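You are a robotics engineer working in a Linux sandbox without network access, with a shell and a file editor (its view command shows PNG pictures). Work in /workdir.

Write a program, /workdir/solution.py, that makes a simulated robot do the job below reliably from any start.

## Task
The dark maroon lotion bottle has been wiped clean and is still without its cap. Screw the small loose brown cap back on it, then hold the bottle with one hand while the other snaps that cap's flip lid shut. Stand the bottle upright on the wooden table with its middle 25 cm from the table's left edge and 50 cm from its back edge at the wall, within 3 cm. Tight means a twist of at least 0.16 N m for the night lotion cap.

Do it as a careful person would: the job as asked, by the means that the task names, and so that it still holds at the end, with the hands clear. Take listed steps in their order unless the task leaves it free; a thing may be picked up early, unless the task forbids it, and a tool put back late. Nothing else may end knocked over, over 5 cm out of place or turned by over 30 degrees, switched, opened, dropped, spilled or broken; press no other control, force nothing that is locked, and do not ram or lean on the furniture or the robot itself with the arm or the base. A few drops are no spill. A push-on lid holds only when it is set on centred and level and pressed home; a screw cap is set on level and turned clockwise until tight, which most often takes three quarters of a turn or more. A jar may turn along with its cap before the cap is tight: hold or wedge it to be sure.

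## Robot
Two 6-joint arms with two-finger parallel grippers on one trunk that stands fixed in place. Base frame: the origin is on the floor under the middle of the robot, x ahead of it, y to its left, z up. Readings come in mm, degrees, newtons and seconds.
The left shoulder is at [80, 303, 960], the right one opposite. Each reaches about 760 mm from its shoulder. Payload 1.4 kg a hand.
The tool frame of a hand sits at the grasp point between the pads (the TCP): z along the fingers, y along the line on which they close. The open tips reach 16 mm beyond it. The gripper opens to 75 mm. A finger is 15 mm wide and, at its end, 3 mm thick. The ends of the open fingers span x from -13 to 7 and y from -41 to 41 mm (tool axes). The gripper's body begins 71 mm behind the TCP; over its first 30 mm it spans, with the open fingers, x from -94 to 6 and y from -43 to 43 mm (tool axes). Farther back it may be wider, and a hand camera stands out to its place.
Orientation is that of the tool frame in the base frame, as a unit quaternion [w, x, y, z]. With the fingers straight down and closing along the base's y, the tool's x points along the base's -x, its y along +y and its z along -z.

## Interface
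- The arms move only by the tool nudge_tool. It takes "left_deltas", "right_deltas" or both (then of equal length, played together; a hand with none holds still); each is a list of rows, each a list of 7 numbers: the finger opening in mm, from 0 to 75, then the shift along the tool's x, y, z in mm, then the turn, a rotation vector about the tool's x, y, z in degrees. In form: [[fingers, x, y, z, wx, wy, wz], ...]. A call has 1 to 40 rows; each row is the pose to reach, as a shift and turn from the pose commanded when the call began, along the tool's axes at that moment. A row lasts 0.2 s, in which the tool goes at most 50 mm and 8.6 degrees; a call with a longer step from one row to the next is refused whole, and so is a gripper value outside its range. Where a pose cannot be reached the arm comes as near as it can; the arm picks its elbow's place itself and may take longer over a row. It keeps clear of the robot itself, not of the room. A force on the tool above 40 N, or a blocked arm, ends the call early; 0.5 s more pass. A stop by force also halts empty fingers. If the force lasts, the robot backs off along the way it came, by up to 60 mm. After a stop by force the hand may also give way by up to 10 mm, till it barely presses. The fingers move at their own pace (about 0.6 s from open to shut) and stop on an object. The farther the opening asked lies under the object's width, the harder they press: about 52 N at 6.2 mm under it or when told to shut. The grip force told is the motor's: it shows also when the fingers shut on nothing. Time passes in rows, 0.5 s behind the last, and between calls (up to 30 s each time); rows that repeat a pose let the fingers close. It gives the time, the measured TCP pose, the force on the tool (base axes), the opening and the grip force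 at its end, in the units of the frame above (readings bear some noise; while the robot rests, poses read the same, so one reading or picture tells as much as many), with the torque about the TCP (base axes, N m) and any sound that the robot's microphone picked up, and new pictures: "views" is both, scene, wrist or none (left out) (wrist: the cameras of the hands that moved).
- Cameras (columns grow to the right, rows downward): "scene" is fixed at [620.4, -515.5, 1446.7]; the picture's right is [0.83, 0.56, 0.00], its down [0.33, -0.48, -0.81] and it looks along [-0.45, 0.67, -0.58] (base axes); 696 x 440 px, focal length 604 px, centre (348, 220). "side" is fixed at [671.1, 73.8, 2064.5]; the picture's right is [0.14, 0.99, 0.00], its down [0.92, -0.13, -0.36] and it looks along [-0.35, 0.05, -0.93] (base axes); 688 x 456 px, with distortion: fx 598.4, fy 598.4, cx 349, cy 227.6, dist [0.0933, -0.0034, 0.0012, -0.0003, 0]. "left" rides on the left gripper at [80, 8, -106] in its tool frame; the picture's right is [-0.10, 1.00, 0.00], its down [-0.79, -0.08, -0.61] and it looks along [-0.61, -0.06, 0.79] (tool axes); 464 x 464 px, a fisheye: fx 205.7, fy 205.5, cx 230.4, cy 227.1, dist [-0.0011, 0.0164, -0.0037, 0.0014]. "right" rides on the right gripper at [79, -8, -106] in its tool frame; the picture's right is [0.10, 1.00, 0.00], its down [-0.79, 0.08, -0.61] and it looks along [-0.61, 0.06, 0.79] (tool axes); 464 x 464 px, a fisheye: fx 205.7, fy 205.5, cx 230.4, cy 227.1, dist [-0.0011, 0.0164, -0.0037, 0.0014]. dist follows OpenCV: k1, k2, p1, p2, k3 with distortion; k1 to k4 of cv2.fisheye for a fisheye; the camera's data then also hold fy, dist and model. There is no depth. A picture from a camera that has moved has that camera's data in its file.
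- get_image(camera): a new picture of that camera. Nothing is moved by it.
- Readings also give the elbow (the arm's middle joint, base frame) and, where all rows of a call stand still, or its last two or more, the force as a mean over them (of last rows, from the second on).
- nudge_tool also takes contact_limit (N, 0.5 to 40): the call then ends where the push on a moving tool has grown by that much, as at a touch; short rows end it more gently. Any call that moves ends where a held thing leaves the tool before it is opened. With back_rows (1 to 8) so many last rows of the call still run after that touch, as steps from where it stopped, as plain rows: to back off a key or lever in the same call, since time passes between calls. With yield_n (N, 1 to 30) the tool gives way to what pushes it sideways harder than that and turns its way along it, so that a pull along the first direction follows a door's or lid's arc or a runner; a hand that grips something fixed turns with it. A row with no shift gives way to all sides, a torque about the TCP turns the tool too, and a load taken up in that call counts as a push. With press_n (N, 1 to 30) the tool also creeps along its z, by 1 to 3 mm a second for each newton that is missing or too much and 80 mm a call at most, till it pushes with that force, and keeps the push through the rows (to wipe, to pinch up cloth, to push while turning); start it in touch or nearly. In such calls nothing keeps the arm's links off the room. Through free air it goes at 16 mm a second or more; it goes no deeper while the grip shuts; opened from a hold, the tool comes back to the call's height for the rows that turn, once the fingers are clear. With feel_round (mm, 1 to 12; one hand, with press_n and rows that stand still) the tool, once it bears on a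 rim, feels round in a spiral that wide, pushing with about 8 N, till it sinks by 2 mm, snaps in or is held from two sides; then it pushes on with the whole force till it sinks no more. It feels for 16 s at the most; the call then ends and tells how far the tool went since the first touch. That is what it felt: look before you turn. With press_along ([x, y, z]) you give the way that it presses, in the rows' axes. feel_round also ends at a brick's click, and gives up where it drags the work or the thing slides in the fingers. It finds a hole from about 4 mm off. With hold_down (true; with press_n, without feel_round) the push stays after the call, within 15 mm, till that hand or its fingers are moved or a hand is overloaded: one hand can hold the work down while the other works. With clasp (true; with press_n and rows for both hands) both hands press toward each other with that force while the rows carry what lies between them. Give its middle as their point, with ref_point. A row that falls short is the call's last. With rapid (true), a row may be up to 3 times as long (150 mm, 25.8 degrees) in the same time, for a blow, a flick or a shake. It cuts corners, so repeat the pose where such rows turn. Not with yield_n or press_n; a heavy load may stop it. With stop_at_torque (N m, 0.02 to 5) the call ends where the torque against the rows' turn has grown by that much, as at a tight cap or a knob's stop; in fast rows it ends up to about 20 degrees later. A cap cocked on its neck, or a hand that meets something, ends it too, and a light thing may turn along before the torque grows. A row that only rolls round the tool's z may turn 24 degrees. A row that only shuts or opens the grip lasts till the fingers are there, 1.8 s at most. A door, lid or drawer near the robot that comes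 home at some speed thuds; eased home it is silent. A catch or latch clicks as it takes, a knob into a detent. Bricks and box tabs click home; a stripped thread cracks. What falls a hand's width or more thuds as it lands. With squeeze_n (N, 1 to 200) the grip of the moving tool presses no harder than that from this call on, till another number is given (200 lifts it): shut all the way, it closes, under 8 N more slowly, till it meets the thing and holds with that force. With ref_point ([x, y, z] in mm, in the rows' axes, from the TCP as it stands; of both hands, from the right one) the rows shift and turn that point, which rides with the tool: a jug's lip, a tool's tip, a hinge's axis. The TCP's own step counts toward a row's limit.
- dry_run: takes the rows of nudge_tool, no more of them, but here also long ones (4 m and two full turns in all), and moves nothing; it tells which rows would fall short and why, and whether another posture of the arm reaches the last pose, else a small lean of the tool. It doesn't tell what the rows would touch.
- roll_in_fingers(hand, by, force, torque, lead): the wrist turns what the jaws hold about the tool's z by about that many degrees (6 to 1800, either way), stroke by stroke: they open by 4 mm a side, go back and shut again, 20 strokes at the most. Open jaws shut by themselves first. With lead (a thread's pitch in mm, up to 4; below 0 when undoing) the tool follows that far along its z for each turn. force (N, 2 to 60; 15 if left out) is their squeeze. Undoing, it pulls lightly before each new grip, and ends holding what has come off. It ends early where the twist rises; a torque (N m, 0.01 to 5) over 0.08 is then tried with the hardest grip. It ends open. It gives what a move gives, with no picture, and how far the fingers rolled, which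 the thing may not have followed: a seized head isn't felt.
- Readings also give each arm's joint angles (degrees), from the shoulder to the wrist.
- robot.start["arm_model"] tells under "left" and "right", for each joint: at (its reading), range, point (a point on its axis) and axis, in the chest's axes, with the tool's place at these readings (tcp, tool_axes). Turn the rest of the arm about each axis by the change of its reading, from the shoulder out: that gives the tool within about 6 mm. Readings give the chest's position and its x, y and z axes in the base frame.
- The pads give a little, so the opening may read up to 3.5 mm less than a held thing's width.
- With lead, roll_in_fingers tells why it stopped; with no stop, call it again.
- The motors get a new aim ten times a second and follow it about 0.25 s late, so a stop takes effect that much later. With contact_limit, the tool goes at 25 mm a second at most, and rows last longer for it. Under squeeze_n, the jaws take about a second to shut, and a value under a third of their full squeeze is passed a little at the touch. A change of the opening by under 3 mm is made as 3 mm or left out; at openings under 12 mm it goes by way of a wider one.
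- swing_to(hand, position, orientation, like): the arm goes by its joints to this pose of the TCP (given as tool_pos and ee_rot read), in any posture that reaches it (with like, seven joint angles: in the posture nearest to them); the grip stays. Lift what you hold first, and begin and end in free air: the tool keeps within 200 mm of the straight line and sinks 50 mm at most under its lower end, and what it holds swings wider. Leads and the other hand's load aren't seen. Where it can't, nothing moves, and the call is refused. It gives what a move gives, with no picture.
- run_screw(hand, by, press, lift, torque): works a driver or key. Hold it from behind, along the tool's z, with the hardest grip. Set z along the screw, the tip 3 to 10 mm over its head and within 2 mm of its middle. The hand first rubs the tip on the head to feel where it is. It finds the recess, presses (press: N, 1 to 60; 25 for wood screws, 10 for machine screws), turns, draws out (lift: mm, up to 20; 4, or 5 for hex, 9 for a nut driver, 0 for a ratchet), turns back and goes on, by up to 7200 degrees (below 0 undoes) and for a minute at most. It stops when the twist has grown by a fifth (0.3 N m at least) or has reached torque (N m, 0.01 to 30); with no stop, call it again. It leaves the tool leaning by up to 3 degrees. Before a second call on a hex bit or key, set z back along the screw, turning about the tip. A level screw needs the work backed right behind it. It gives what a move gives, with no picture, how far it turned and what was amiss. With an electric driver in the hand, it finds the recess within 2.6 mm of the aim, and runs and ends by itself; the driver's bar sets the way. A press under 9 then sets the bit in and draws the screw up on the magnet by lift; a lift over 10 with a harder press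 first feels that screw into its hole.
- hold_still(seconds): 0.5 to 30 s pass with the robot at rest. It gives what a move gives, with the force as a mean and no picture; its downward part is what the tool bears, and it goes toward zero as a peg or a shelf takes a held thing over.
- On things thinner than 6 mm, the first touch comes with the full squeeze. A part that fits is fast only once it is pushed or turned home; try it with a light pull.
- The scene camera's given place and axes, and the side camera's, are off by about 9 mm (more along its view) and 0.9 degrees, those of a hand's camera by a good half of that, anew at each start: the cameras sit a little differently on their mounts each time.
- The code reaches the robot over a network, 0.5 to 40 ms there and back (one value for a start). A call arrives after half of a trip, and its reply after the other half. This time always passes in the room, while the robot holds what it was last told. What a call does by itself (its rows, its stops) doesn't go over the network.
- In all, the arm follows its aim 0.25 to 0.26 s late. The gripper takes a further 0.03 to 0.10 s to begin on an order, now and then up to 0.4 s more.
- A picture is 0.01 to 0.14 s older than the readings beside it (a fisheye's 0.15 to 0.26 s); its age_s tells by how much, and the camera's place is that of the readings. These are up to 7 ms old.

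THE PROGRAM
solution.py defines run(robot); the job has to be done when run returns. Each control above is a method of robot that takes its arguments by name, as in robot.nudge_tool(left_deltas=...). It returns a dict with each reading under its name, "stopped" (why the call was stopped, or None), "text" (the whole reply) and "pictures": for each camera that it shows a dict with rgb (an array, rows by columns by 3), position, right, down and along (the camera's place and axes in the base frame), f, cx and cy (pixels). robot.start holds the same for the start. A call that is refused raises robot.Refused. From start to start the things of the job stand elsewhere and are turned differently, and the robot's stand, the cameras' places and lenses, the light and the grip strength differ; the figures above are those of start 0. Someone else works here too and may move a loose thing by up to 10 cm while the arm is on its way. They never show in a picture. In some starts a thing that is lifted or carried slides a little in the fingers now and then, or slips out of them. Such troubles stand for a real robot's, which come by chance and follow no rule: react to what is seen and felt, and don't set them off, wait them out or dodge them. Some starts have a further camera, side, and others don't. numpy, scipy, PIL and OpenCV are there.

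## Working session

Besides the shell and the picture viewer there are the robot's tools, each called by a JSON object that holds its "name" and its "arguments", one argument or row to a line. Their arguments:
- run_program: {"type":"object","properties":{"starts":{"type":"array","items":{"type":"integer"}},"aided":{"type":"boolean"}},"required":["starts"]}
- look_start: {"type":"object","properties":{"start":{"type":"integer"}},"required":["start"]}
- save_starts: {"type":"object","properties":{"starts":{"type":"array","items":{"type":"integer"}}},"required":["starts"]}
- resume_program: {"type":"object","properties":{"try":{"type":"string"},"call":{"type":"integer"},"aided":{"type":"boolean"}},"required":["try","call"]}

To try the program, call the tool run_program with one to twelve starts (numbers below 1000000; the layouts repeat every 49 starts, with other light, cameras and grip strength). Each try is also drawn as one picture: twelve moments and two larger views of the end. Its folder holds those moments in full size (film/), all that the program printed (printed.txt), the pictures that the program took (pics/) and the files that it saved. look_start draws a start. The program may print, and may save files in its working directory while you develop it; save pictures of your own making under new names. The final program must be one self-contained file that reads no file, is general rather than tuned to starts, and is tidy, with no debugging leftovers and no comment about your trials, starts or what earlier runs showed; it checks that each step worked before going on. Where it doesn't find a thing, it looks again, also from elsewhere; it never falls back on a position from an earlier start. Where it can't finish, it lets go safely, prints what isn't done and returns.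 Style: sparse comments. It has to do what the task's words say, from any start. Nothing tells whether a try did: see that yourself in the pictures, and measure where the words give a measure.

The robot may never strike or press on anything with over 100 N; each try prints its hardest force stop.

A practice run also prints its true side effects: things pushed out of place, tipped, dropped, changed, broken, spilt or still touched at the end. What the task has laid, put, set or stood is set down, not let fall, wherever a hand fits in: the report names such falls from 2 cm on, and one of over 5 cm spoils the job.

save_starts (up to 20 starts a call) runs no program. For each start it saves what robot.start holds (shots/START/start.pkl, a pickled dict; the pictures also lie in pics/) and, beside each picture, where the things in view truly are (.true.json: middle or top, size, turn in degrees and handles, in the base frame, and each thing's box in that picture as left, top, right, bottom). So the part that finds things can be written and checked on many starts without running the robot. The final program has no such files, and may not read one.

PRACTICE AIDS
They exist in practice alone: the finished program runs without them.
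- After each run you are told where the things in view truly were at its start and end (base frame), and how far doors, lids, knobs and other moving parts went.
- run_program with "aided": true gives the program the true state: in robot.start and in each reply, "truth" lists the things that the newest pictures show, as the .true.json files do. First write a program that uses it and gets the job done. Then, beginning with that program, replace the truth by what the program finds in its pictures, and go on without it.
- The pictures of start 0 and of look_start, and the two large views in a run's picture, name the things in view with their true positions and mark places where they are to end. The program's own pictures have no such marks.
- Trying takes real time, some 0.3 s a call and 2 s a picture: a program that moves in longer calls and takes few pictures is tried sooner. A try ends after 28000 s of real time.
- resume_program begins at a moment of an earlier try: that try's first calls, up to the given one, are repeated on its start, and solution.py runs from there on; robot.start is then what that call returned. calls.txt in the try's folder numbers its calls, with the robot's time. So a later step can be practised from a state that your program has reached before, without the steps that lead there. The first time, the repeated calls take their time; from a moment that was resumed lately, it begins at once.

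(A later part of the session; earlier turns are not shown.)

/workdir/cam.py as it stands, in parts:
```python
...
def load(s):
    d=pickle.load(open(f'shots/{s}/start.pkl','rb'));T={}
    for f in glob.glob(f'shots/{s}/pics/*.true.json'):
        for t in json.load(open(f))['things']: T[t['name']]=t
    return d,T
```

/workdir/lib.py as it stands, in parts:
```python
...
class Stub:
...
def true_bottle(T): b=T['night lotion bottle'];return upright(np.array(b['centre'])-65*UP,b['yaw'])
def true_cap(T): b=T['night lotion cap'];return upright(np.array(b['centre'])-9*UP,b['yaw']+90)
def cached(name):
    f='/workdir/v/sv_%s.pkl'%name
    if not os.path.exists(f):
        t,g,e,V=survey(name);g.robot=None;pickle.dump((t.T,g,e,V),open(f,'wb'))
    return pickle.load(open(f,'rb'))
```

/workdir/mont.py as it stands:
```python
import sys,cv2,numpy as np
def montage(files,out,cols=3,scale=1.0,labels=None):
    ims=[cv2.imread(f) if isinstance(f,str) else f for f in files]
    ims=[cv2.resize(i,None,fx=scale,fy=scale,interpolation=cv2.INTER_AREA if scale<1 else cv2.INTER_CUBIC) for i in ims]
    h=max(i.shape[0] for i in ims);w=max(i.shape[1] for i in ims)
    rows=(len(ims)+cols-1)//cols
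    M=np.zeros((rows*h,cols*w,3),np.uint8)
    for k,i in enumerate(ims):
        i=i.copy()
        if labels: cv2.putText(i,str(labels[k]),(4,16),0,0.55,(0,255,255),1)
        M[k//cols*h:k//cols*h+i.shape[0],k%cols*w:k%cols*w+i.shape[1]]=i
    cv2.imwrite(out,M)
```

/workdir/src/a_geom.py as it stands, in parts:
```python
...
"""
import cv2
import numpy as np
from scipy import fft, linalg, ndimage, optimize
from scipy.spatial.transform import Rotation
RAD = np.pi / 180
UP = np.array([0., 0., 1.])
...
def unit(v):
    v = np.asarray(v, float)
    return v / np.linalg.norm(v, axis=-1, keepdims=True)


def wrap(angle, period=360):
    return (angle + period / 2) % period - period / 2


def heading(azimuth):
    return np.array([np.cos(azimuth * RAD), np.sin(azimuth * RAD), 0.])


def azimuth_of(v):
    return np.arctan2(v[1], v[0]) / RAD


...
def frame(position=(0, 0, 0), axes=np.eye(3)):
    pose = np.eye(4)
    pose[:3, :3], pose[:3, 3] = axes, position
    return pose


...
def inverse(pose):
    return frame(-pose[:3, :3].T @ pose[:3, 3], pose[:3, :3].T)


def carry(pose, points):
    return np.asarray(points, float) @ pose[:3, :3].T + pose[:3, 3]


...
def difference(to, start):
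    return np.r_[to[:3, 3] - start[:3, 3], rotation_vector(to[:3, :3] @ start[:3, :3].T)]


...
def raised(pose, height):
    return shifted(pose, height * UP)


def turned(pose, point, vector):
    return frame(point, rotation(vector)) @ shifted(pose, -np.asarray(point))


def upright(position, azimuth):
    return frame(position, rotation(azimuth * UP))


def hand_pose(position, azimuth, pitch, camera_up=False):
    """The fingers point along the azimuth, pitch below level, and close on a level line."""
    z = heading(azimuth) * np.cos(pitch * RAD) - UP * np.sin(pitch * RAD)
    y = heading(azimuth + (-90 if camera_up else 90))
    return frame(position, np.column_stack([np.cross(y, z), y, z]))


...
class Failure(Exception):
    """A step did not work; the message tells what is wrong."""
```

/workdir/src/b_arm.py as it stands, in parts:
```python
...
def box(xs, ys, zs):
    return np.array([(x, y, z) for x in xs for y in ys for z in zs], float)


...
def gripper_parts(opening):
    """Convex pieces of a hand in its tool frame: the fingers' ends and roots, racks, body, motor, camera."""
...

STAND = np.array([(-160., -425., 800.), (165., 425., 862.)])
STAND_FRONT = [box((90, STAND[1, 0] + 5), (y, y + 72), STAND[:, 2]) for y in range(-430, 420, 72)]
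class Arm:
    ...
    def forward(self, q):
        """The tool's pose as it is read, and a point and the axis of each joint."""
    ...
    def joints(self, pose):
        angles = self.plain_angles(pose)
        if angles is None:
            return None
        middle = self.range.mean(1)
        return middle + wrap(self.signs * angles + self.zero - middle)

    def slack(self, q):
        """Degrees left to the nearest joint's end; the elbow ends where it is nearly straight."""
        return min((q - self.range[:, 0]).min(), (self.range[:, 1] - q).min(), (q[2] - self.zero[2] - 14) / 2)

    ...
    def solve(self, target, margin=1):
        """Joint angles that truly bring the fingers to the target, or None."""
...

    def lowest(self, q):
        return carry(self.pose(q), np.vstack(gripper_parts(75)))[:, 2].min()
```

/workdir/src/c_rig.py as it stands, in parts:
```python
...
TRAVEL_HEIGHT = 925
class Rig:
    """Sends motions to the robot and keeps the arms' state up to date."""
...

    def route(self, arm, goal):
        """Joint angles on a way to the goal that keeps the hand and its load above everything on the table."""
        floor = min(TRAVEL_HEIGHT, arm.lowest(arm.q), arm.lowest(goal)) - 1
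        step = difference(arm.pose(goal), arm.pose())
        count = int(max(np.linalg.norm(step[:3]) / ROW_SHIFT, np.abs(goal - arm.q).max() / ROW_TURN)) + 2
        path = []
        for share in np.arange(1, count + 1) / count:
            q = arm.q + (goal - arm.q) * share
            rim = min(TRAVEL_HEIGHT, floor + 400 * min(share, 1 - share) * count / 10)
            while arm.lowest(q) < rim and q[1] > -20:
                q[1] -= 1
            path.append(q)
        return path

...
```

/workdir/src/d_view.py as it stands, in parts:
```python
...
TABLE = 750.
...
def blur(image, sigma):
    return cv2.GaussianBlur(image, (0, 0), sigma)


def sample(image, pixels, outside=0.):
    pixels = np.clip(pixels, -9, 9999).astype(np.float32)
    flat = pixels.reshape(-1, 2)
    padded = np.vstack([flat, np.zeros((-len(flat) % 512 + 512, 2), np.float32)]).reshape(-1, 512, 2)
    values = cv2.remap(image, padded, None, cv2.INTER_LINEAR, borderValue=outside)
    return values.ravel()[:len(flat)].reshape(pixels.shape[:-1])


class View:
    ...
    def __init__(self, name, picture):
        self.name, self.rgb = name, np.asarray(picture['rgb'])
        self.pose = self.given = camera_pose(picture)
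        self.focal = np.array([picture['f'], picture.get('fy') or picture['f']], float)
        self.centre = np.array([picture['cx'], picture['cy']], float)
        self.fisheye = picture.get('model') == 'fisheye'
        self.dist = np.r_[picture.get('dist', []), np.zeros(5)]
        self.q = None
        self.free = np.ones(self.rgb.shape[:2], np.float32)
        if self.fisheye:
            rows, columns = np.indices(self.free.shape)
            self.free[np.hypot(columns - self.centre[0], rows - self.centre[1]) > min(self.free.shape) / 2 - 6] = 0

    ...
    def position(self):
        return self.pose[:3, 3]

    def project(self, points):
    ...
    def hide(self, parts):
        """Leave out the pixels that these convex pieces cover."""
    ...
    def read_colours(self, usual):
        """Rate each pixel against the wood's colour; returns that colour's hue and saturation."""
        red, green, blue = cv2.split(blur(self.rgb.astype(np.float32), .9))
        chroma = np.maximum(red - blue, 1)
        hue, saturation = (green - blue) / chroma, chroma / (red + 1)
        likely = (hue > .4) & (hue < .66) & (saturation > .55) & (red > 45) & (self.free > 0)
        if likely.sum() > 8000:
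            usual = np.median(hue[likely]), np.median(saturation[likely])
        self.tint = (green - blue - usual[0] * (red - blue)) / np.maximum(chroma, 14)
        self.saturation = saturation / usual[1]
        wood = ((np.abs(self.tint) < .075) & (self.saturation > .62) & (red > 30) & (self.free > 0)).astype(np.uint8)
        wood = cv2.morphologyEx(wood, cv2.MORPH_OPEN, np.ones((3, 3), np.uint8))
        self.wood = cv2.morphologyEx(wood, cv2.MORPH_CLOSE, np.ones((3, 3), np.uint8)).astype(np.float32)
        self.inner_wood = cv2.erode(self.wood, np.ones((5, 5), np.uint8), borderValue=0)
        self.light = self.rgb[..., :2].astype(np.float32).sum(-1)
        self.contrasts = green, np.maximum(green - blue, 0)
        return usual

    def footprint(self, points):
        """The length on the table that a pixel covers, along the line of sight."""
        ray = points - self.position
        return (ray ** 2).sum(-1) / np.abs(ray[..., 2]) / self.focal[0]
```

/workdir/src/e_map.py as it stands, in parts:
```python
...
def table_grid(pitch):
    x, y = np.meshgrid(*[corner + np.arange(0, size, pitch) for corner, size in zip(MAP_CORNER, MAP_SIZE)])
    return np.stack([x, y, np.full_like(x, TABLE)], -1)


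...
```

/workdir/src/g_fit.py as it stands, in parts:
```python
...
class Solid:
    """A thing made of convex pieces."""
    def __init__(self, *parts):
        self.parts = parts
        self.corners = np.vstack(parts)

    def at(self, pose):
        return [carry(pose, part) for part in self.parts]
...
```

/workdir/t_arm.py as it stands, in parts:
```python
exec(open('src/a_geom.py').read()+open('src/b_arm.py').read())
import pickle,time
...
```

```bash
cd /workdir && cat > src/i_things.py <<'E'


# ---------------------------------------------------------------- the bottle and its cap

def ring(length, width, height, squareness=2, count=28):
    angles = np.arange(count) * 2 * np.pi / count
    circle = np.column_stack([np.cos(angles), np.sin(angles)])
    circle /= np.linalg.norm(circle, squareness, axis=1, keepdims=True)
    return np.column_stack([circle * (length, width), np.full(count, height)])


def disc(radius, foot, top):
    return np.vstack([ring(radius, radius, foot), ring(radius, radius, top)])


def cap_parts(lid_angle):
    """The cap stands on its origin, with the lid's hinge toward x."""
    swing = turned(np.eye(4), (14.3, 0, 19), (0, lid_angle, 0))
    lid = [disc(13.8, 19.8, 24.3), box((-15, -10), (-6.7, 6.7), (22.3, 24.3))]
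    return [disc(14.4, 0, 17.8), box((13, 18), (-3, 3), (17, 20))] + [carry(swing, part) for part in lid]


NECK_TOP, CAP_SEAT, LID_OPEN = 130, 121.5, 100
BODY = np.vstack([ring(23.7, 14.3, 0, 2.55), ring(27.3, 16.6, 8, 2.55), ring(27.3, 16.6, 106, 2.55),
                  ring(21.3, 15.8, 116, 2.55), ring(13.8, 12.9, 121, 2.3)])
BOTTLE = Solid(BODY, disc(10, 115, NECK_TOP))
CAPPED_BOTTLE = Solid(BODY, disc(14.4, CAP_SEAT, CAP_SEAT + 24.3))
CAP = Solid(*cap_parts(LID_OPEN))
E
cat > t8.py <<'E'
from lib import *
np.set_printoptions(precision=2)
ims=[]
for s in '0 3 7 13 44 57 76 83'.split():
    T,g,e,V=cached('018_start'+s)
    B,qb,n=fit(V,BOTTLE,true_bottle(T),np.array([8,8,.1,.1,.1,4]));C,qc,m=fit(V,CAP,true_cap(T),np.array([8,8,.1,.1,.1,8]))
    print(s,difference(B,true_bottle(T))[[0,1,5]],'%.2f'%qb,n,difference(C,true_cap(T))[[0,1,5]],'%.2f'%qc,m)
    for nm,P,pts in(('bot',B,box((-12,0,12),(0,),(30,60,90,110))),('cap',C,box((-7,0,7),(-7,0,7),(9,))),('lid',C,box((20,),(-5,0,5),(28,33,38)))):
        o=[]
        for v in V:
            px=v.project(carry(P,pts))
            if sample(v.free,px).min()>.5:
                L=v.light;bg=blur(L*v.wood,12)/(blur(v.wood,12)+1e-3)
                o.append((np.median(sample(v.tint,px)),np.median(sample(v.saturation,px)),np.median(sample(L/(bg+1),px))))
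        if s in('0','13','83'):print('   ',nm,*np.array(o).T)
    if s in('0','13','83'):
        for v in (V[2],V[3],V[5],V[8]):
            ims.append(cv2.resize(cv2.applyColorMap(np.clip(128+500*v.tint,0,255).astype(np.uint8),cv2.COLORMAP_JET),(464,464*v.tint.shape[0]//v.tint.shape[1])))
montage(ims,'v/a.png',4)
E
python3 t8.py
```

```text
0 [-0.21 -0.02  0.8 ] 0.65 484 [-1.   -0.28  0.26] 0.42 195
    bot [-0.39 -0.36 -0.34 -0.18 -0.37 -0.5 ] [0.82 0.8  0.77 0.33 0.88 0.87] [0.24 0.28 0.23 0.84 0.34 0.29]
    cap [-0.1  -0.1  -0.11 -0.09 -0.09 -0.06] [0.82 0.97 0.79 0.48 0.8  0.37] [0.93 0.55 1.   1.32 1.1  2.02]
    lid [-0.1  -0.13 -0.1  -0.1  -0.12 -0.2 ] [0.84 0.93 0.75 0.82 0.85 1.09] [0.76 0.43 1.05 1.06 0.99 0.23]
3 [ 4.01  1.48 -2.59] 0.64 475 [3.79 0.11 0.78] 0.52 249
7 [-1.16  5.08  0.28] 0.68 537 [-2.27  3.04  0.89] 0.49 229
13 [0.48 1.98 3.96] 0.70 666 [ 0.95  1.65 -1.04] 0.46 210
    bot [-0.3  -0.31 -0.4  -0.41 -0.36 -0.39 -0.38 -0.4 ] [0.71 0.32 1.07 1.   1.1  0.8  1.   0.81] [0.26 0.6  0.24 0.26 0.25 0.39 0.25 0.32]
    cap [-0.09 -0.11 -0.1  -0.12 -0.1  -0.08 -0.1 ] [0.96 0.93 0.67 0.82 0.77 0.43 0.59] [0.45 0.62 0.95 0.77 0.87 1.25 1.1 ]
    lid [-0.09 -0.11 -0.1  -0.1  -0.11 -0.09 -0.13] [0.87 0.89 0.78 0.82 0.91 0.8  1.  ] [0.62 0.54 0.87 0.76 0.41 0.74 0.29]
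44 [-0.8  -2.93  2.31] 0.67 501 [-0.3  -1.51 -0.65] 0.50 343
57 [-7.39  3.17  2.5 ] 0.60 471 [-8.98  2.83  0.55] 0.41 232
76 [-8.85  1.75 -1.6 ] 0.68 541 [-9.93  2.34 -0.84] 0.44 226
83 [-12.21  -0.38   1.06] 0.61 488 [-11.7    0.93   1.25] 0.44 173
    bot [-0.34 -0.34 -0.36 -0.29 -0.33 -0.29] [0.73 1.   1.01 0.4  0.69 0.96] [0.33 0.26 0.27 0.33 0.46 0.36]
    cap [-0.1  -0.11 -0.1  -0.09 -0.1 ] [0.76 0.92 0.67 0.79 0.84] [0.91 0.86 0.93 0.83 0.86]
    lid [-0.09 -0.11 -0.13 -0.1  -0.13] [0.83 0.9  0.99 0.73 0.91] [0.73 0.87 0.34 0.93 0.42]
```

View /workdir/v/a.png

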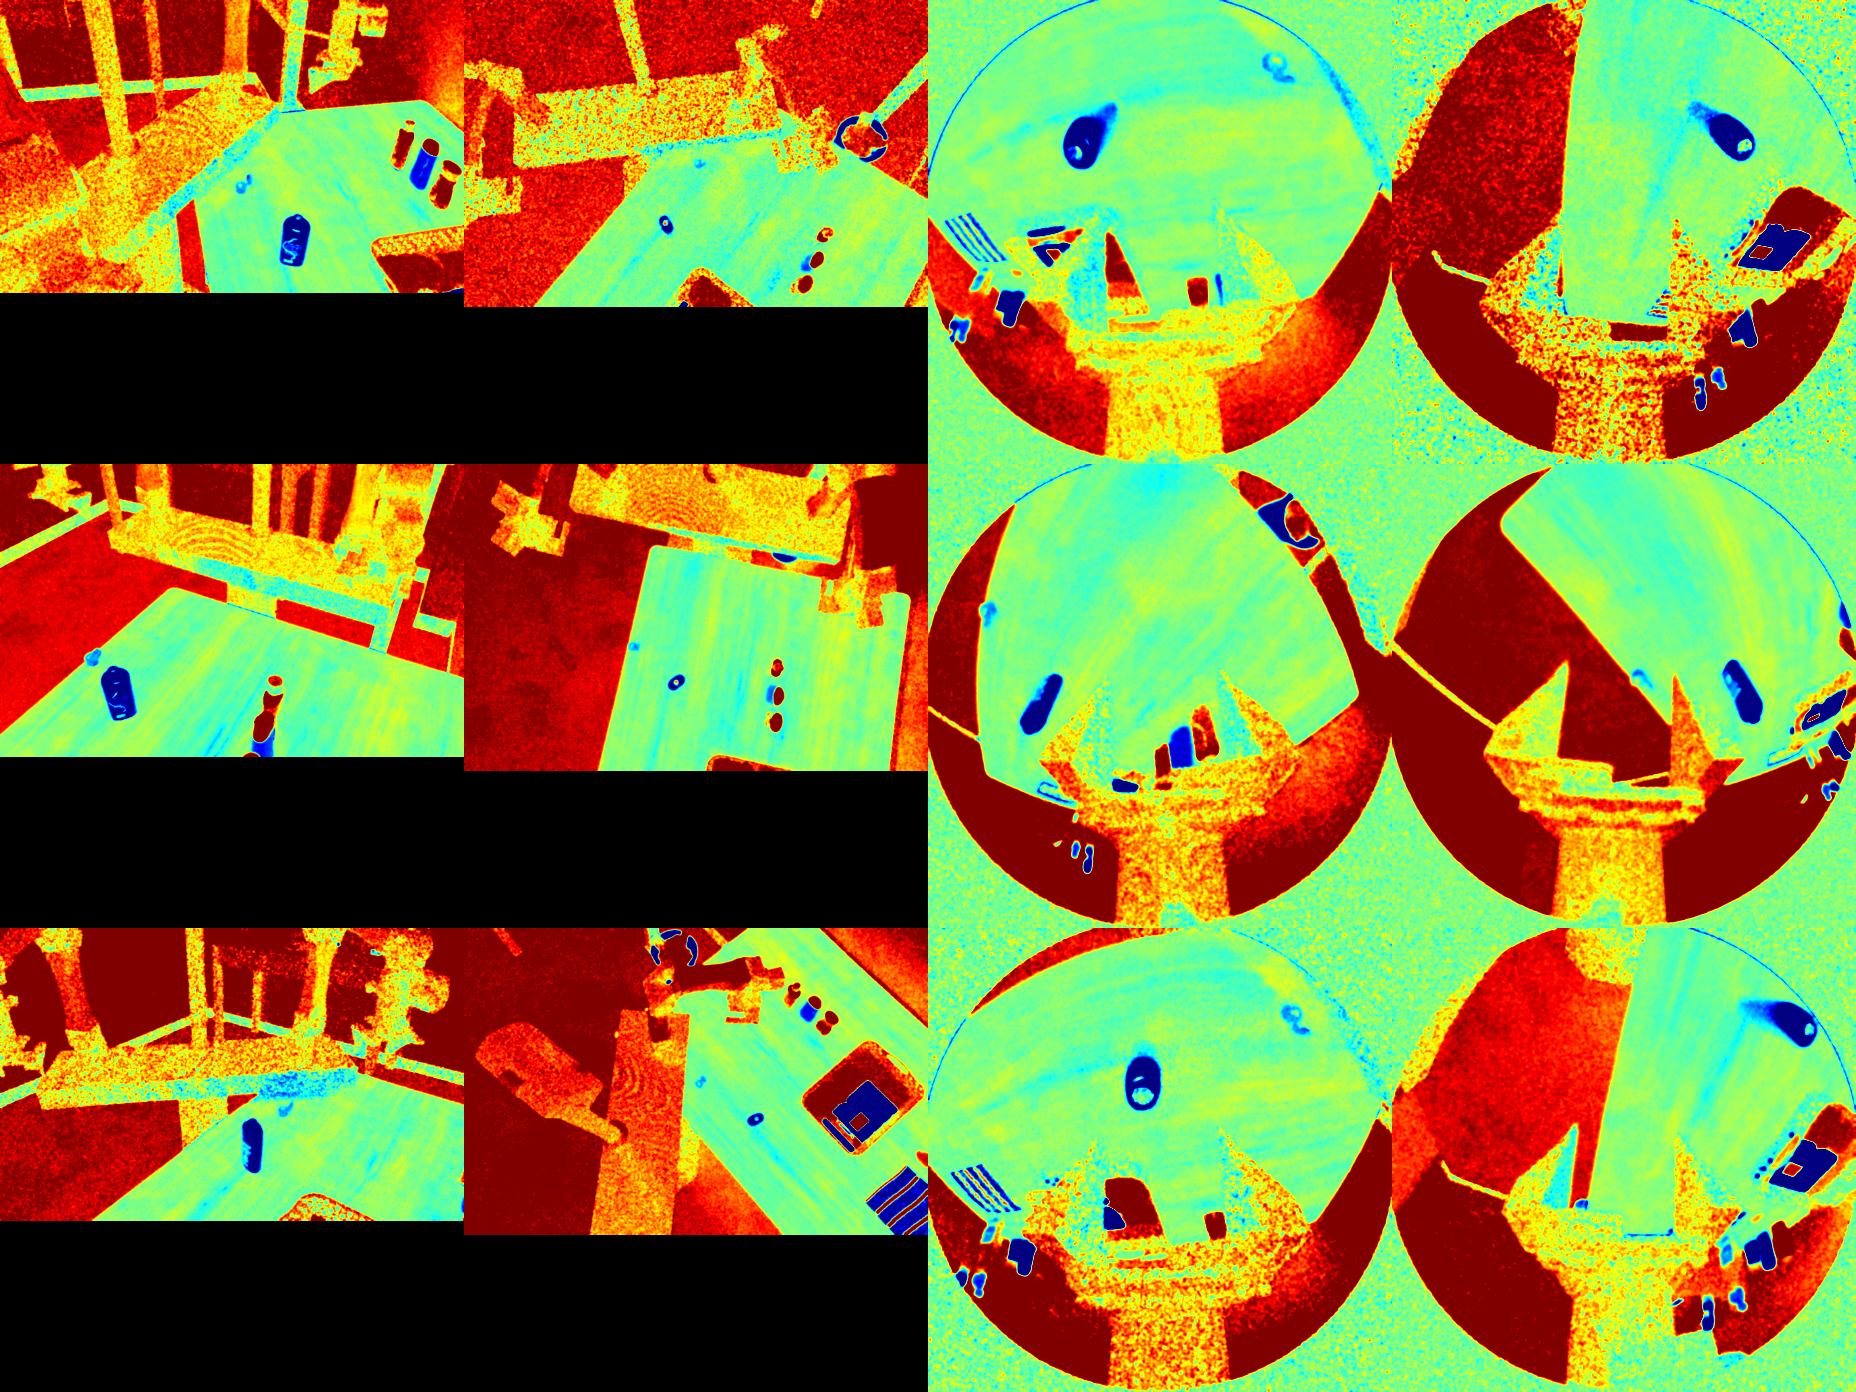

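```bash
cd /workdir && cat >> src/i_things.py <<'E'
CAP_CORE = np.vstack([ring(8, 8, 6, count=6), ring(8, 8, 14, count=6), box((20,), (-6, 0, 6), (28, 37))])
BOTTLE_CORE = box((-10, 10), (-5, 5), (40, 70, 95, 112))


def ramp(values, zero, one):
    return np.clip((values - zero) / (one - zero), 0, 1)


def maroon(view):
    return ramp(view.tint, -.17, -.27) * ramp(view.brightness, .9, .6) - .5 * view.wood * ramp(view.tint, -.06, -.03)


def brown(view):
    return ramp(view.tint, -.04, -.085) * ramp(view.tint, -.26, -.17) - view.wood * ramp(view.tint, -.05, -.025)


class Thing:
    """A loose thing: what it looks like, and where it was last seen."""

    def __init__(self, name, solid, core, colour, symmetry, least):
        self.name, self.solid, self.core, self.colour = name, solid, core, colour
        self.symmetry, self.least = symmetry, least
        self.pose = None

    @property
    def place(self):
        return self.pose[:3, 3]

    @property
    def yaw(self):
        return azimuth_of(self.pose[:3, 0])

    def evidence(self, view):
        if self.colour not in view.memo:
            view.memo[self.colour] = (self.colour(view) * view.free).astype(np.float32)
        return view.memo[self.colour]

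    def showing(self, views, pose):
        """The nearest of the views that have this pose in sight."""
        core = carry(pose, self.core)
        views = [view for view in views if sample(view.free, view.project(core)).mean() > .4]
        return sorted(views, key=lambda view: np.linalg.norm(view.position - pose[:3, 3]) / view.focal[0])[:5]

    def match(self, views, expected, spread, scales=(1, .6, .35, .2)):
        """The pose near the expected one, and a score from its outline and colour that passes 1 where it is real."""
        views = self.showing(views, expected)
        if not views:
            return expected, 0.
        pose, quality, _ = fit(views, self.solid, expected, np.array(spread, float), scales)
        pixels = [view.project(carry(pose, self.core)) for view in views]
        colour = sum(sample(self.evidence(view), px).sum() for view, px in zip(views, pixels))
        colour /= sum(sample(view.free, px).sum() for view, px in zip(views, pixels)) + 1
        return pose, quality / self.least * ramp(colour, 0, .45)

    def search(self, views, region, pitch=4):
        """The best upright pose anywhere on the region (a mask of the table's grid), and its score."""
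        grid = table_grid(pitch)
        places, votes = grid[region], np.full(region.shape, -9.)
        heights = np.percentile(self.core[:, 2], [10, 30, 50, 70 if self.symmetry < 360 else 60])
        votes[region] = sum(sample(self.evidence(view), view.project(places + height * UP))
                            for view in views for height in heights) / len(heights)
        votes = ndimage.gaussian_filter(np.maximum(votes, -1), 1.2)
        peaks = (votes == ndimage.maximum_filter(votes, 9)) & (votes > max(.25, .3 * votes.max()))
        best = None, 0.
        for place in grid[peaks][np.argsort(-votes[peaks])[:5]]:
            tries = [self.match(views, upright(place, yaw), [7, 7, 0, 0, 0, 20], (1, .4))
                     for yaw in range(0, self.symmetry, 45)]
            pose = max(tries, key=lambda found: found[1])[0]
            best = max(best, self.match(views, pose, [4, 4, 0, 0, 0, 15]), key=lambda found: found[1])
            if best[1] > 1.3:
                break
        return best
E
cat > src/j_room.py <<'E'


# ---------------------------------------------------------------- the table and what stands on it

FROM_LEFT_EDGE, FROM_BACK_EDGE = 250, 500


def wood_share(views, points, outward=None):
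    """How surely each point of the table's plane shows wood; nan where no picture tells."""
    total, weight = np.zeros((2, *points.shape[:-1]))
    for view in views:
        pixels = view.project(points)
        trust = (sample(view.free, pixels) > .99) / (2 + view.footprint(points)) ** 2
        if outward is not None:
            trust *= (points - view.position) @ outward > -.15 * (view.position[2] - TABLE)
        total += sample(view.wood, pixels) * trust
        weight += trust
    return np.where(weight > 2e-3, total / (weight + 1e-12), np.nan)


def largest_patch(mask):
    labels = ndimage.label(ndimage.binary_opening(mask, iterations=2))[0]
    return labels == 1 + np.bincount(labels.ravel(), minlength=2)[1:].argmax()


def table_edge(views, azimuth, stretch):
    """The straight edge that faces about this way: its outward normal and its distance from the origin."""
    outward, along = heading(azimuth), heading(azimuth + 90)
    runs, reaches = np.arange(*stretch, 8.), np.arange(-700, 1500, 3.)
    share = wood_share(views, runs[:, None, None] * along + reaches[:, None] * outward + TABLE * UP, outward)
    wood = largest_patch(share > .5)
    last = np.minimum(len(reaches) - 1 - wood[:, ::-1].argmax(1), len(reaches) - 5)
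    ends = wood.any(1) & (share[np.arange(len(runs)), last + 4] < .35)
    runs, reaches = runs[ends], reaches[last[ends]] + 1.5
    if len(runs) < 15:
        raise Failure('an edge of the table is not in sight')
    slopes = np.tan(np.arange(-5, 5.1, .25) * RAD)
    offsets = reaches - slopes[:, None] * runs
    support = np.exp(-((offsets[:, :, None] - offsets[:, None]) / 7) ** 2).sum(-1)
    row, column = np.unravel_index(support.argmax(), support.shape)
    on = np.abs(offsets[row] - offsets[row, column]) < 12
    slope, offset = np.polyfit(runs[on], reaches[on], 1)
    return unit(outward - slope * along), offset / np.hypot(1, slope)


def find_goal(views, mosaic):
    """The grain runs along the table, and its back edge is the long one farther from the robot."""
    slopes = mosaic.slopes[mosaic.weight > .3]
    across = np.r_[np.linalg.eigh(slopes.T @ slopes)[1][:, 1], 0]
    grid = table_grid(8)
    near, far = np.percentile(grid[largest_patch(wood_share(views, grid) > .5)] @ across, [1, 99])
    back = azimuth_of(across * np.sign(near + far))
    left, left_offset = table_edge(views, back + 90, (-1300, 400))
    back, back_offset = table_edge(views, back, (left_offset - 750, left_offset - 20))
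    if abs(left @ back) > .07:
        raise Failure('the edges of the table were not made out')
    return np.r_[np.linalg.solve([left[:2], back[:2]], [left_offset - FROM_LEFT_EDGE, back_offset - FROM_BACK_EDGE]),
                 TABLE]


class Room:
    """What is in the way: all that no picture sees bare wood behind, from the table upward."""

    PITCH, TALLEST = 8, 176

    def __init__(self, views, things):
        grid = table_grid(self.PITCH)
        levels = np.arange(0, self.TALLEST, self.PITCH)
        points = grid[:, :, None] + levels[:, None] * UP
        empty = sum(sample(view.clear_wood, view.project(points)) for view in views) > .5
        filled = np.logical_and.accumulate(~empty, axis=2)
        for thing, radius in things:
            filled[np.linalg.norm(grid - thing.place, axis=-1) < radius] = False
        filled &= ndimage.binary_opening(filled[..., 0], np.ones((2, 2)))[..., None]
        self.bare = ndimage.distance_transform_edt(~filled[..., 0]) * self.PITCH
        filled &= ndimage.binary_dilation(largest_patch(wood_share(views, grid) > .5), iterations=14)[..., None]
        self.distance = (ndimage.distance_transform_edt(~np.pad(filled, ((0, 0), (0, 0), (0, 10)))) - .5) * self.PITCH

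    def index(self, points):
        return ((np.atleast_2d(points) - [*MAP_CORNER, TABLE]) / self.PITCH)[:, [1, 0, 2]].T

    def margin(self, place):
        """How far bare wood reaches round this place."""
        return ndimage.map_coordinates(self.bare, self.index(place)[:2], order=1)[0]

    def gaps(self, points):
        off_stand = np.linalg.norm(np.maximum(np.maximum(STAND[0] - points, points - STAND[1]), 0), axis=1)
        return np.minimum(ndimage.map_coordinates(self.distance, self.index(points), order=1, mode='nearest'), off_stand)
E
python3 - <<'E'
s=open('/workdir/src/d_view.py').read()
s=s.replace("""        self.contrasts =""","""        self.brightness = (red + green) / np.median(self.light[self.wood > 0] if self.wood.any() else self.light + 1)
        self.clear_wood = cv2.erode(wood, np.ones((3, 3), np.uint8), borderValue=0).astype(np.float32)
        self.contrasts =""").replace("        self.q = None\n","        self.q, self.memo = None, {}\n")
open('/workdir/src/d_view.py','w').write(s)
E
cat > t9.py <<'E'
from lib import *
np.set_printoptions(precision=1)
ims=[]
for s in sys.argv[2:]:
    T,g,e,V=cached(s if '_' in s else '018_start'+s)
    for v in V: v.memo={};v.read_colours(e.colours[v.name])
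    b=Thing('bottle',BOTTLE,BOTTLE_CORE,maroon,180,.4);c=Thing('cap',CAP,CAP_CORE,brown,360,.3)
    region=ndimage.binary_dilation(e.coarse.weight>0,iterations=12)
    t0=time.time();b.pose,sb=b.search(V,region);t1=time.time();c.pose,sc=c.search(V,region);t2=time.time()
    db=difference(b.pose,true_bottle(T))[[0,1,5]];db[2]=wrap(db[2],180)
    G=find_goal(e.keys,e.fine);tb=T['wooden table'];GT=np.array(tb['top'])-380*heading(tb['yaw'])+3*heading(tb['yaw']+90);t3=time.time()
    R=Room(V,[(b,45),(c,32)]);t4=time.time()
    print(s,db,'%.2f'%sb,difference(c.pose,true_cap(T))[[0,1,5]],'%.2f'%sc,'goal',(G-GT)[:2],'t %.1f %.1f %.1f %.1f'%(t1-t0,t2-t1,t3-t2,t4-t3))
    H=(R.distance<0).sum(2)*8;im=cv2.applyColorMap(np.clip(H*1.4,0,255).astype(np.uint8),cv2.COLORMAP_JET);im[R.bare>0]=(60,120,180);im=cv2.resize(im,None,fx=3,fy=3,interpolation=0)
    for n,x in T.items():
        if 'centre' in x and 'lid' not in n: cv2.circle(im,tuple(((np.array(x['centre'][:2])-MAP_CORNER)/8*3+1).astype(int)),3,(255,255,255),-1)
    cv2.circle(im,tuple(((G[:2]-MAP_CORNER)/8*3+1).astype(int)),4,(0,255,0),-1);ims.append(im[::-1])
montage(ims,sys.argv[1],4)
E
(python3 t9.py v/a1.png 0 3 7 13 > v/o1.txt 2>&1 & python3 t9.py v/a2.png 44 57 76 83 > v/o2.txt 2>&1; wait); cat v/o1.txt v/o2.txt; python3 -c "
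from mont import *
montage(['v/a1.png','v/a2.png'],'v/a.png',1)"
```

```text
0 [-0.2 -0.1  0.1] 1.61 [-0.8 -0.3  1.6] 1.29 goal [-1.5  0.9] t 0.4 1.9 0.3 0.6
3 [ 3.7  1.5 -3.3] 1.56 [3.8 0.2 1.1] 1.73 goal [0.9 5. ] t 0.3 0.5 0.2 0.5
7 [-1.2  4.9  0.1] 1.69 [-2.4  3.   1.1] 1.54 goal [-5.1  4.6] t 0.3 0.9 0.3 0.5
13 [0.3 2.  3.4] 1.75 [ 0.9  1.6 -1.1] 1.58 goal [-3.4 -0.2] t 0.4 0.5 0.3 0.5
44 [-0.8 -3.1  2. ] 1.65 [-0.3 -1.5 -0.6] 1.55 goal [-2.5 -0.6] t 0.3 0.6 0.3 0.5
57 [-7.2  3.   0.3] 1.45 [-9.1  3.   1.2] 1.37 goal [-17.3   5.8] t 0.3 0.5 0.3 0.5
76 [-8.8  1.7 -1.6] 1.72 [-9.9  2.2 -1.5] 1.41 goal [-14.1   1.3] t 0.3 1.3 0.3 0.5
83 [-12.3  -0.4   0.9] 1.44 [-11.7   0.9   1.4] 1.47 goal [-11.5   2.9] t 0.4 0.6 0.3 0.5
```

View /workdir/v/a.png

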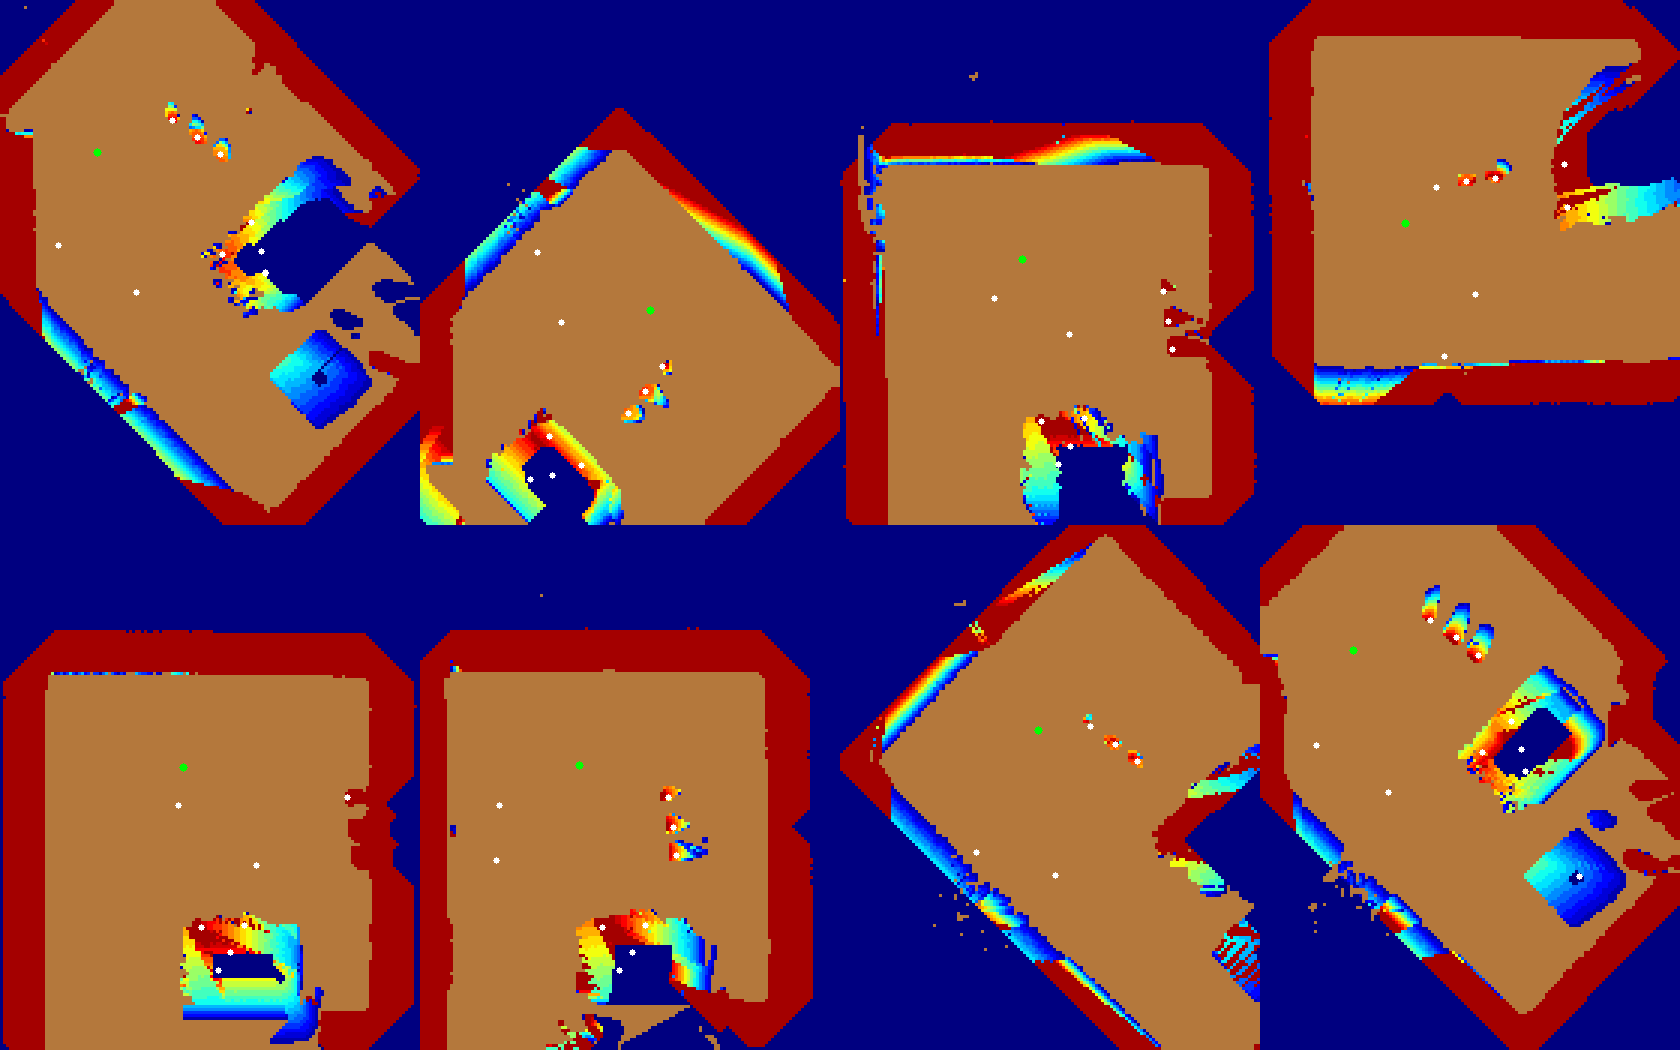

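```bash
cd /workdir && python3 - <<'E'
s=open('src/j_room.py').read()
a=s.index("class Room:")
s=s[:a]+'''class Room:
    """What is in the way: the robot's stand, and every spot of the table that shows no bare wood."""

    PITCH, TOP = 8, TABLE + 150

    def __init__(self, views, things):
        grid, wood, seen = table_grid(self.PITCH), 0, 1e-3
        for view in views:
            for thing in things:
                view.hide(thing.solid.at(thing.pose))
            pixels = view.project(grid)
            free = sample(view.free, pixels) > .99
            wood, seen = wood + sample(view.wood, pixels) * free, seen + free
        wood = wood / seen > .3
        for thing in things:
            wood |= np.linalg.norm(grid - thing.place, axis=-1) < 40
        table = np.zeros(wood.shape, np.uint8)
        cv2.fillConvexPoly(table, cv2.convexHull(cv2.findNonZero(largest_patch(wood).astype(np.uint8))), 1)
        taken = ndimage.binary_erosion(table, iterations=3, border_value=1) & ~wood & (grid[..., 0] > STAND[1, 0] + 30)
        taken = ndimage.binary_opening(taken, np.ones((2, 2)))
        self.bare = ndimage.distance_transform_edt(wood) * self.PITCH
        self.distance = ndimage.distance_transform_edt(~taken) * self.PITCH - 12

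    def read(self, chart, points):
        cells = (np.atleast_2d(points)[:, :2] - MAP_CORNER) / self.PITCH
        return ndimage.map_coordinates(chart, cells.T[::-1], order=1, mode='nearest')

    def margin(self, place):
        """How far bare wood reaches round this place."""
        return self.read(self.bare, place)[0]

    def gaps(self, points):
        off_stand = np.linalg.norm(np.maximum(np.maximum(STAND[0] - points, points - STAND[1]), 0), axis=1)
        beside = np.maximum(self.read(self.distance, points), 0)
        return np.minimum(np.hypot(beside, np.maximum(points[:, 2] - self.TOP, 0)), off_stand)
'''
open('src/j_room.py','w').write(s)
s=open('src/d_view.py').read()
s=''.join(l for l in s.splitlines(True) if 'clear_wood' not in l)
open('src/d_view.py','w').write(s)
s=open('t9.py').read()
s=s.replace("[(b,45),(c,32)]","[b,c]").replace("H=(R.distance<0).sum(2)*8;","H=(R.distance<0)*170;").replace("im[R.bare>0]","im[(R.bare>0)&(H==0)]")
open('t9.py','w').write(s)
E
(python3 t9.py v/a1.png 0 3 7 13 > v/o1.txt 2>&1 & python3 t9.py v/a2.png 44 57 76 83 > v/o2.txt 2>&1; wait); cat v/o1.txt v/o2.txt | grep -i -A8 error; python3 -c "
from mont import *
montage(['v/a1.png','v/a2.png'],'v/a.png',1,.7)
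from lib import *
g=Rig(Stub(pickle.load(open('shots/0/start.pkl','rb'))));print(g.left.base,g.left.range,g.left.links,g.left.wrist,g.left.zero)"
```

```text
[ 59.7 299.9 959.9] [[-148.  173.]
 [ -88.  118.]
 [   2.  175.]
 [ -88.   88.]
 [   2.  178.]
 [-118.  118.]] [ 20.  264.  252.2  74. ] [ -44.     0.  -166.3] [  0.   90.   13.8 -13.8  90.    0. ]
```

View /workdir/v/a.png

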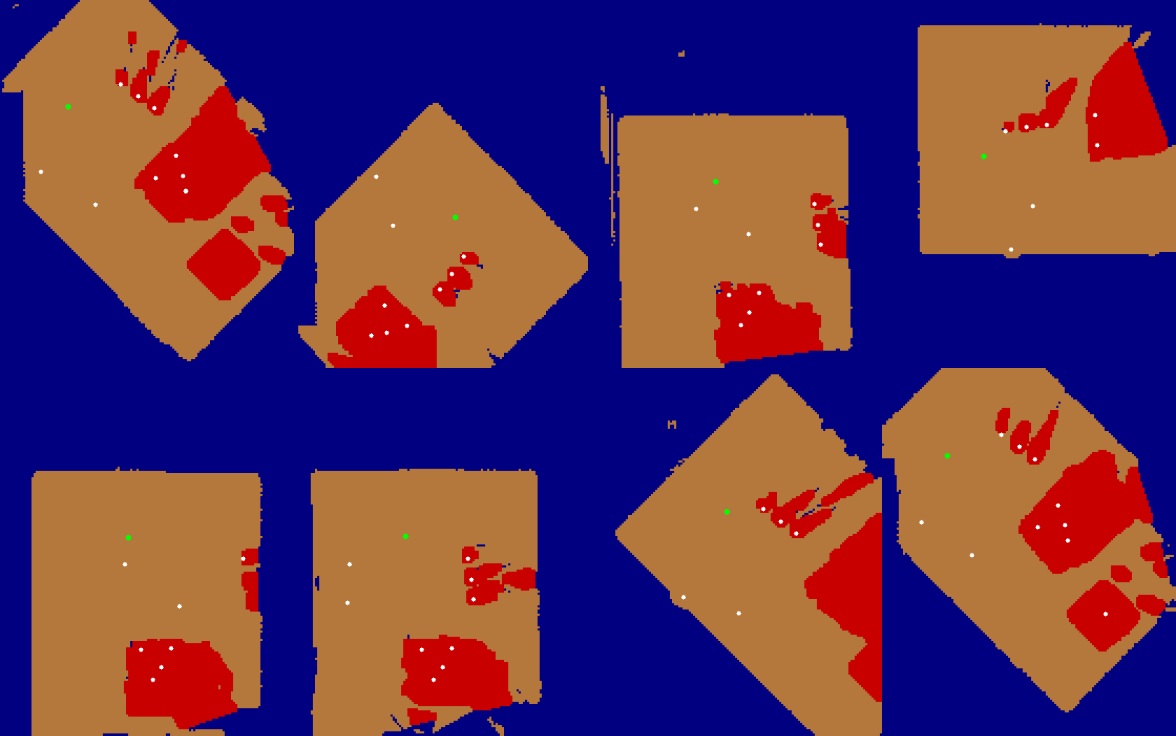

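```bash
cd /workdir && python3 - <<'E'
s=open('src/a_geom.py').read()
s=s.replace("import cv2\n","from collections import namedtuple\nfrom functools import lru_cache\n\nimport cv2\n").replace("from scipy import fft, linalg, ndimage, optimize","from scipy import fft, linalg, ndimage, spatial")
open('src/a_geom.py','w').write(s)
s=open('src/b_arm.py').read()
s=s.replace('''STAND = np.array''','''def filled(parts, pitch):
    """Points throughout convex pieces: their corners, and others about this far apart."""
    shares = np.linspace(0, 1, 7)[:, None, None, None]
    points = np.vstack([(part[:, None] * shares + part * (1 - shares)).reshape(-1, 3) for part in parts])
    return np.vstack([*parts, points[np.unique(np.round(points / pitch), axis=0, return_index=True)[1]]])


def balls(centres, radius):
    return np.column_stack([centres, np.full(len(centres), radius)])


@lru_cache(None)
def hand_points(opening):
    parts = gripper_parts(opening)
    return filled(parts[:-2] + parts[-1:], 22)


STAND = np.array''')
s=s.replace('''    def lowest(self, q):''','''    def balls(self, q, opening):
        """The hand and the arm as centres and radii."""
        pose, (_, shoulder, elbow, knuckle, _, _) = self.pose(q), self.forward(q)[1]
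        motor, wrist = carry(pose, [(-44, 0, -110), self.wrist])
        links = np.vstack([np.linspace(wrist, knuckle, 3), np.linspace(knuckle, elbow, 7), np.linspace(elbow, shoulder, 5)])
        return np.vstack([balls(carry(pose, hand_points(5 * round(opening / 5))), 0),
                          balls(np.linspace(motor, wrist, 3), 33), balls(links, 44)])

    def lowest(self, q):''').replace("carry(self.pose(q), np.vstack(gripper_parts(75)))","carry(self.pose(q), hand_points(75))")
open('src/b_arm.py','w').write(s)
s=open('src/g_fit.py').read()
s=s.replace("""        self.corners = np.vstack(parts)
""","""        self.corners = np.vstack(parts)
        self.points = filled([part[::max(len(part) // 14, 1)] for part in parts], 12)
""")
open('src/g_fit.py','w').write(s)
E
cat > src/k_plan.py <<'E'


# ---------------------------------------------------------------- planning

Grasp = namedtuple('Grasp', 'pose cost width opening hover')
Place = namedtuple('Place', 'pose cost')
CAP_WIDTH, BOTTLE_THIN, BOTTLE_WIDE = 28.5, 34.5, 55


def cap_grasp(azimuth, pitch, camera_up=False):
    pose = hand_pose((0, 0, 0), azimuth, pitch, camera_up) @ frame((0, 0, -9))
    pose = raised(pose, 2 - carry(pose, gripper_parts(0)[0])[:, 2].min())
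    cost = .3 * (90 - pitch + abs(wrap(azimuth, 180))) + 5 * camera_up + 5 * (abs(azimuth) > 90)
    return Grasp(pose, cost, CAP_WIDTH, 55, 70)


def cap_grasps():
    """Those in which the fingers miss the open lid."""
    fingers = [spatial.ConvexHull(part).equations for part in gripper_parts(31)[:4]]
    lid = np.vstack(CAP.parts[2:])
    grasps = [cap_grasp(azimuth, pitch, camera_up) for azimuth in range(-165, 181, 15)
              for pitch, camera_up in ((90, False), (80, False), (70, False), (60, False), (52, False),
                                       (75, True), (62, True))]
    return [grasp for grasp in grasps
            if all((carry(inverse(grasp.pose), lid) @ faces[:, :3].T + faces[:, 3]).max(1).min() > .5 for faces in fingers)]


CAP_GRASPS, SCREW_GRASP = cap_grasps(), cap_grasp(0, 90)
BOTTLE_GRASPS = [Grasp(hand_pose((0, 0, 96), azimuth, pitch, camera_up), abs(pitch - 70) / 8 + 25 * wide,
                       BOTTLE_WIDE if wide else BOTTLE_THIN, 75, 85)
                 for azimuth, wide in ((0, False), (180, False), (90, True), (-90, True))
                 for pitch in (90, 75, 60, 45, 32) for camera_up in (False, True)]
HOLD_GRASPS = [Grasp(hand_pose(76 * UP - 4 * heading(azimuth), azimuth, 21, True), 0, BOTTLE_THIN, 75, 100)
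               for azimuth in (0, 180)]


class Planner:
    """Finds grasps and ways that the arms can reach and that touch nothing."""

    def __init__(self, rig, room, things):
        self.rig, self.room, self.things = rig, room, things
        self.caution = 1

    def surroundings(self, arm, *handled):
        other = self.rig.other(arm)
        things = [balls(carry(thing.pose, thing.solid.points), 2) for thing in self.things
                  if thing not in handled and thing.pose is not None]
        return np.vstack([other.balls(other.q, other.grip) + (0, 0, 0, 10), *things])

    def free(self, body, others):
        centres, radii = body[:, :3], body[:, 3]
        near = others[(np.abs(others[:, :3] - centres.mean(0)) < np.ptp(centres, axis=0) + 100).all(1)]
        gap = (spatial.distance.cdist(centres, near[:, :3]) - radii[:, None] - near[:, 3]).min(initial=99)
        return min(gap, (self.room.gaps(centres) - radii).min()) > 6 + 10 * self.caution

    def posture(self, arm, tool, opening, others):
        """Joint angles for this pose of the hand, if it is within reach and free."""
        rough = arm.joints(tool)
        q = None if rough is None or arm.slack(rough) < -7 else arm.solve(tool, 1 + 3 * self.caution)
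        return q if q is not None and self.free(arm.balls(q, opening), others) else None

    def can_stand(self, arm, grasp, pose, others):
        """Whether the hand can come down on a thing at this pose, or rise from it."""
        return all(self.posture(arm, raised(pose @ grasp.pose, share * grasp.hover), grasp.opening, others) is not None
                   for share in (0, 1, .5))

    def route(self, arm, goal, others):
        """A free way through the air to these joint angles."""
        for height in (TRAVEL_HEIGHT, TRAVEL_HEIGHT + 70):
            path = self.rig.route(arm, goal, height)
            if all(self.free(arm.balls(q, arm.opening), others) for q in path[1:]):
                return path
        return None

    def way(self, arm, thing, held, start, end, others):
        """Joint angles that carry the thing low over the table; held is the hand's pose in the thing's frame."""
        shift, yaw = end[:3, 3] - start[:3, 3], azimuth_of(start[:3, 0])
        turn = wrap(azimuth_of(end[:3, 0]) - yaw)
        aside = np.cross(UP, shift) / (np.linalg.norm(shift) + 1)
        for turn in [turn] + [turn - 360 * np.sign(turn)] * int(abs(turn) > 130):
            for lift, bow in ((15, 0), (15, 60), (15, -60), (65, 0), (15, 130), (15, -130), (150, 0)):
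                count = int(max((np.linalg.norm(shift) + 2 * abs(bow)) / 20, abs(turn) / 6)) + 1
                poses = [raised(start, height) for height in np.arange(lift - 20, 0, -20)[::-1]]
                poses += [upright(start[:3, 3] + share * shift + lift * UP + aside * bow * np.sin(share * np.pi),
                                  yaw + share * turn) for share in np.arange(count + 1) / count]
                poses += [raised(end, height) for height in np.arange(lift - 25, 14, -25)]
                if not all(self.free(balls(carry(pose, thing.solid.points), 2), others) for pose in poses[1:]):
                    continue
                path = [arm.q]
                for pose in poses:
                    q = self.posture(arm, pose @ held, 35, others)
                    if q is None or len(path) > 1 and np.abs(q - path[-1]).max() > 25:
                        break
                    path.append(q)
                else:
                    return path[1:]
        return None

    def choose(self, thing, arms, grasps, places):
        """The cheapest (arm, grasp, place) that works; with no places, the thing is only to be taken."""
        others = {arm: self.surroundings(arm, thing) for arm in arms}
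        takes = [(arm, grasp) for arm in arms for grasp in grasps if self.can_stand(arm, grasp, thing.pose, others[arm])]
        options = [(grasp.cost + place.cost, k, place.pose) for k, (_, grasp) in enumerate(takes)
                   for place in places or [Place(None, 0)]]
        reachable, blocked = {}, np.zeros(len(takes))
        for _, k, end in sorted(options, key=lambda option: option[0]):
            arm, grasp = takes[k]
            if blocked[k] > 3 or end is not None and not self.can_stand(arm, grasp, end, others[arm]):
                continue
            if k not in reachable:
                hover = arm.solve(raised(thing.pose @ grasp.pose, grasp.hover))
                reachable[k] = self.route(arm, hover, others[arm]) is not None
            if reachable[k] and (end is None or self.way(arm, thing, grasp.pose, thing.pose, end, others[arm])):
                return arm, grasp, end
            blocked[k] += 1
        return None
E
python3 - <<'E'
s=open('/workdir/src/c_rig.py').read()
s=s.replace("def route(self, arm, goal):","def route(self, arm, goal, height=TRAVEL_HEIGHT):").replace("floor = min(TRAVEL_HEIGHT,","floor = min(height,").replace("rim = min(TRAVEL_HEIGHT,","rim = min(height,")
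open('/workdir/src/c_rig.py','w').write(s)
E
python3 - <<'E'
import os;os.chdir('/workdir')
from lib import *
import collections
d=collections.defaultdict(list)
for g in CAP_GRASPS:
    z=g.pose[:3,2];p=round(np.degrees(np.arcsin(-z[2])));y=g.pose[:3,1];up=g.pose[2,0]>1e-6
    d[(p,bool(up))].append(round(wrap(azimuth_of(y)+(90 if up else -90))))
for k,v in d.items(): print(k,v)
print(len(hand_points(75)),len(BOTTLE.points),len(CAP.points),SCREW_GRASP.pose)
print(min(carry(g.pose,hand_points(55)[hand_points(55)[:,2]<-20])[:,2].min() for g in CAP_GRASPS))
E
```

```text
(90, False) [-165, -150, 0, 150, 165, -180]
(80, False) [-165, 0, 165, -180]
(75, True) [-45, -30, -15, 0, 15, 30, 45, -180]
(62, True) [-45, -30, -15, 0, 15, 30, 45, -180]
(52, False) [-15, 0, 15, -180]
(70, False) [0, -180]
(60, False) [0, -180]
179 168 78 [[-1.  0.  0. -0.]
 [ 0.  1.  0.  0.]
 [-0.  0. -1. 18.]
 [ 0.  0.  0.  1.]]
23.869730138367984
```

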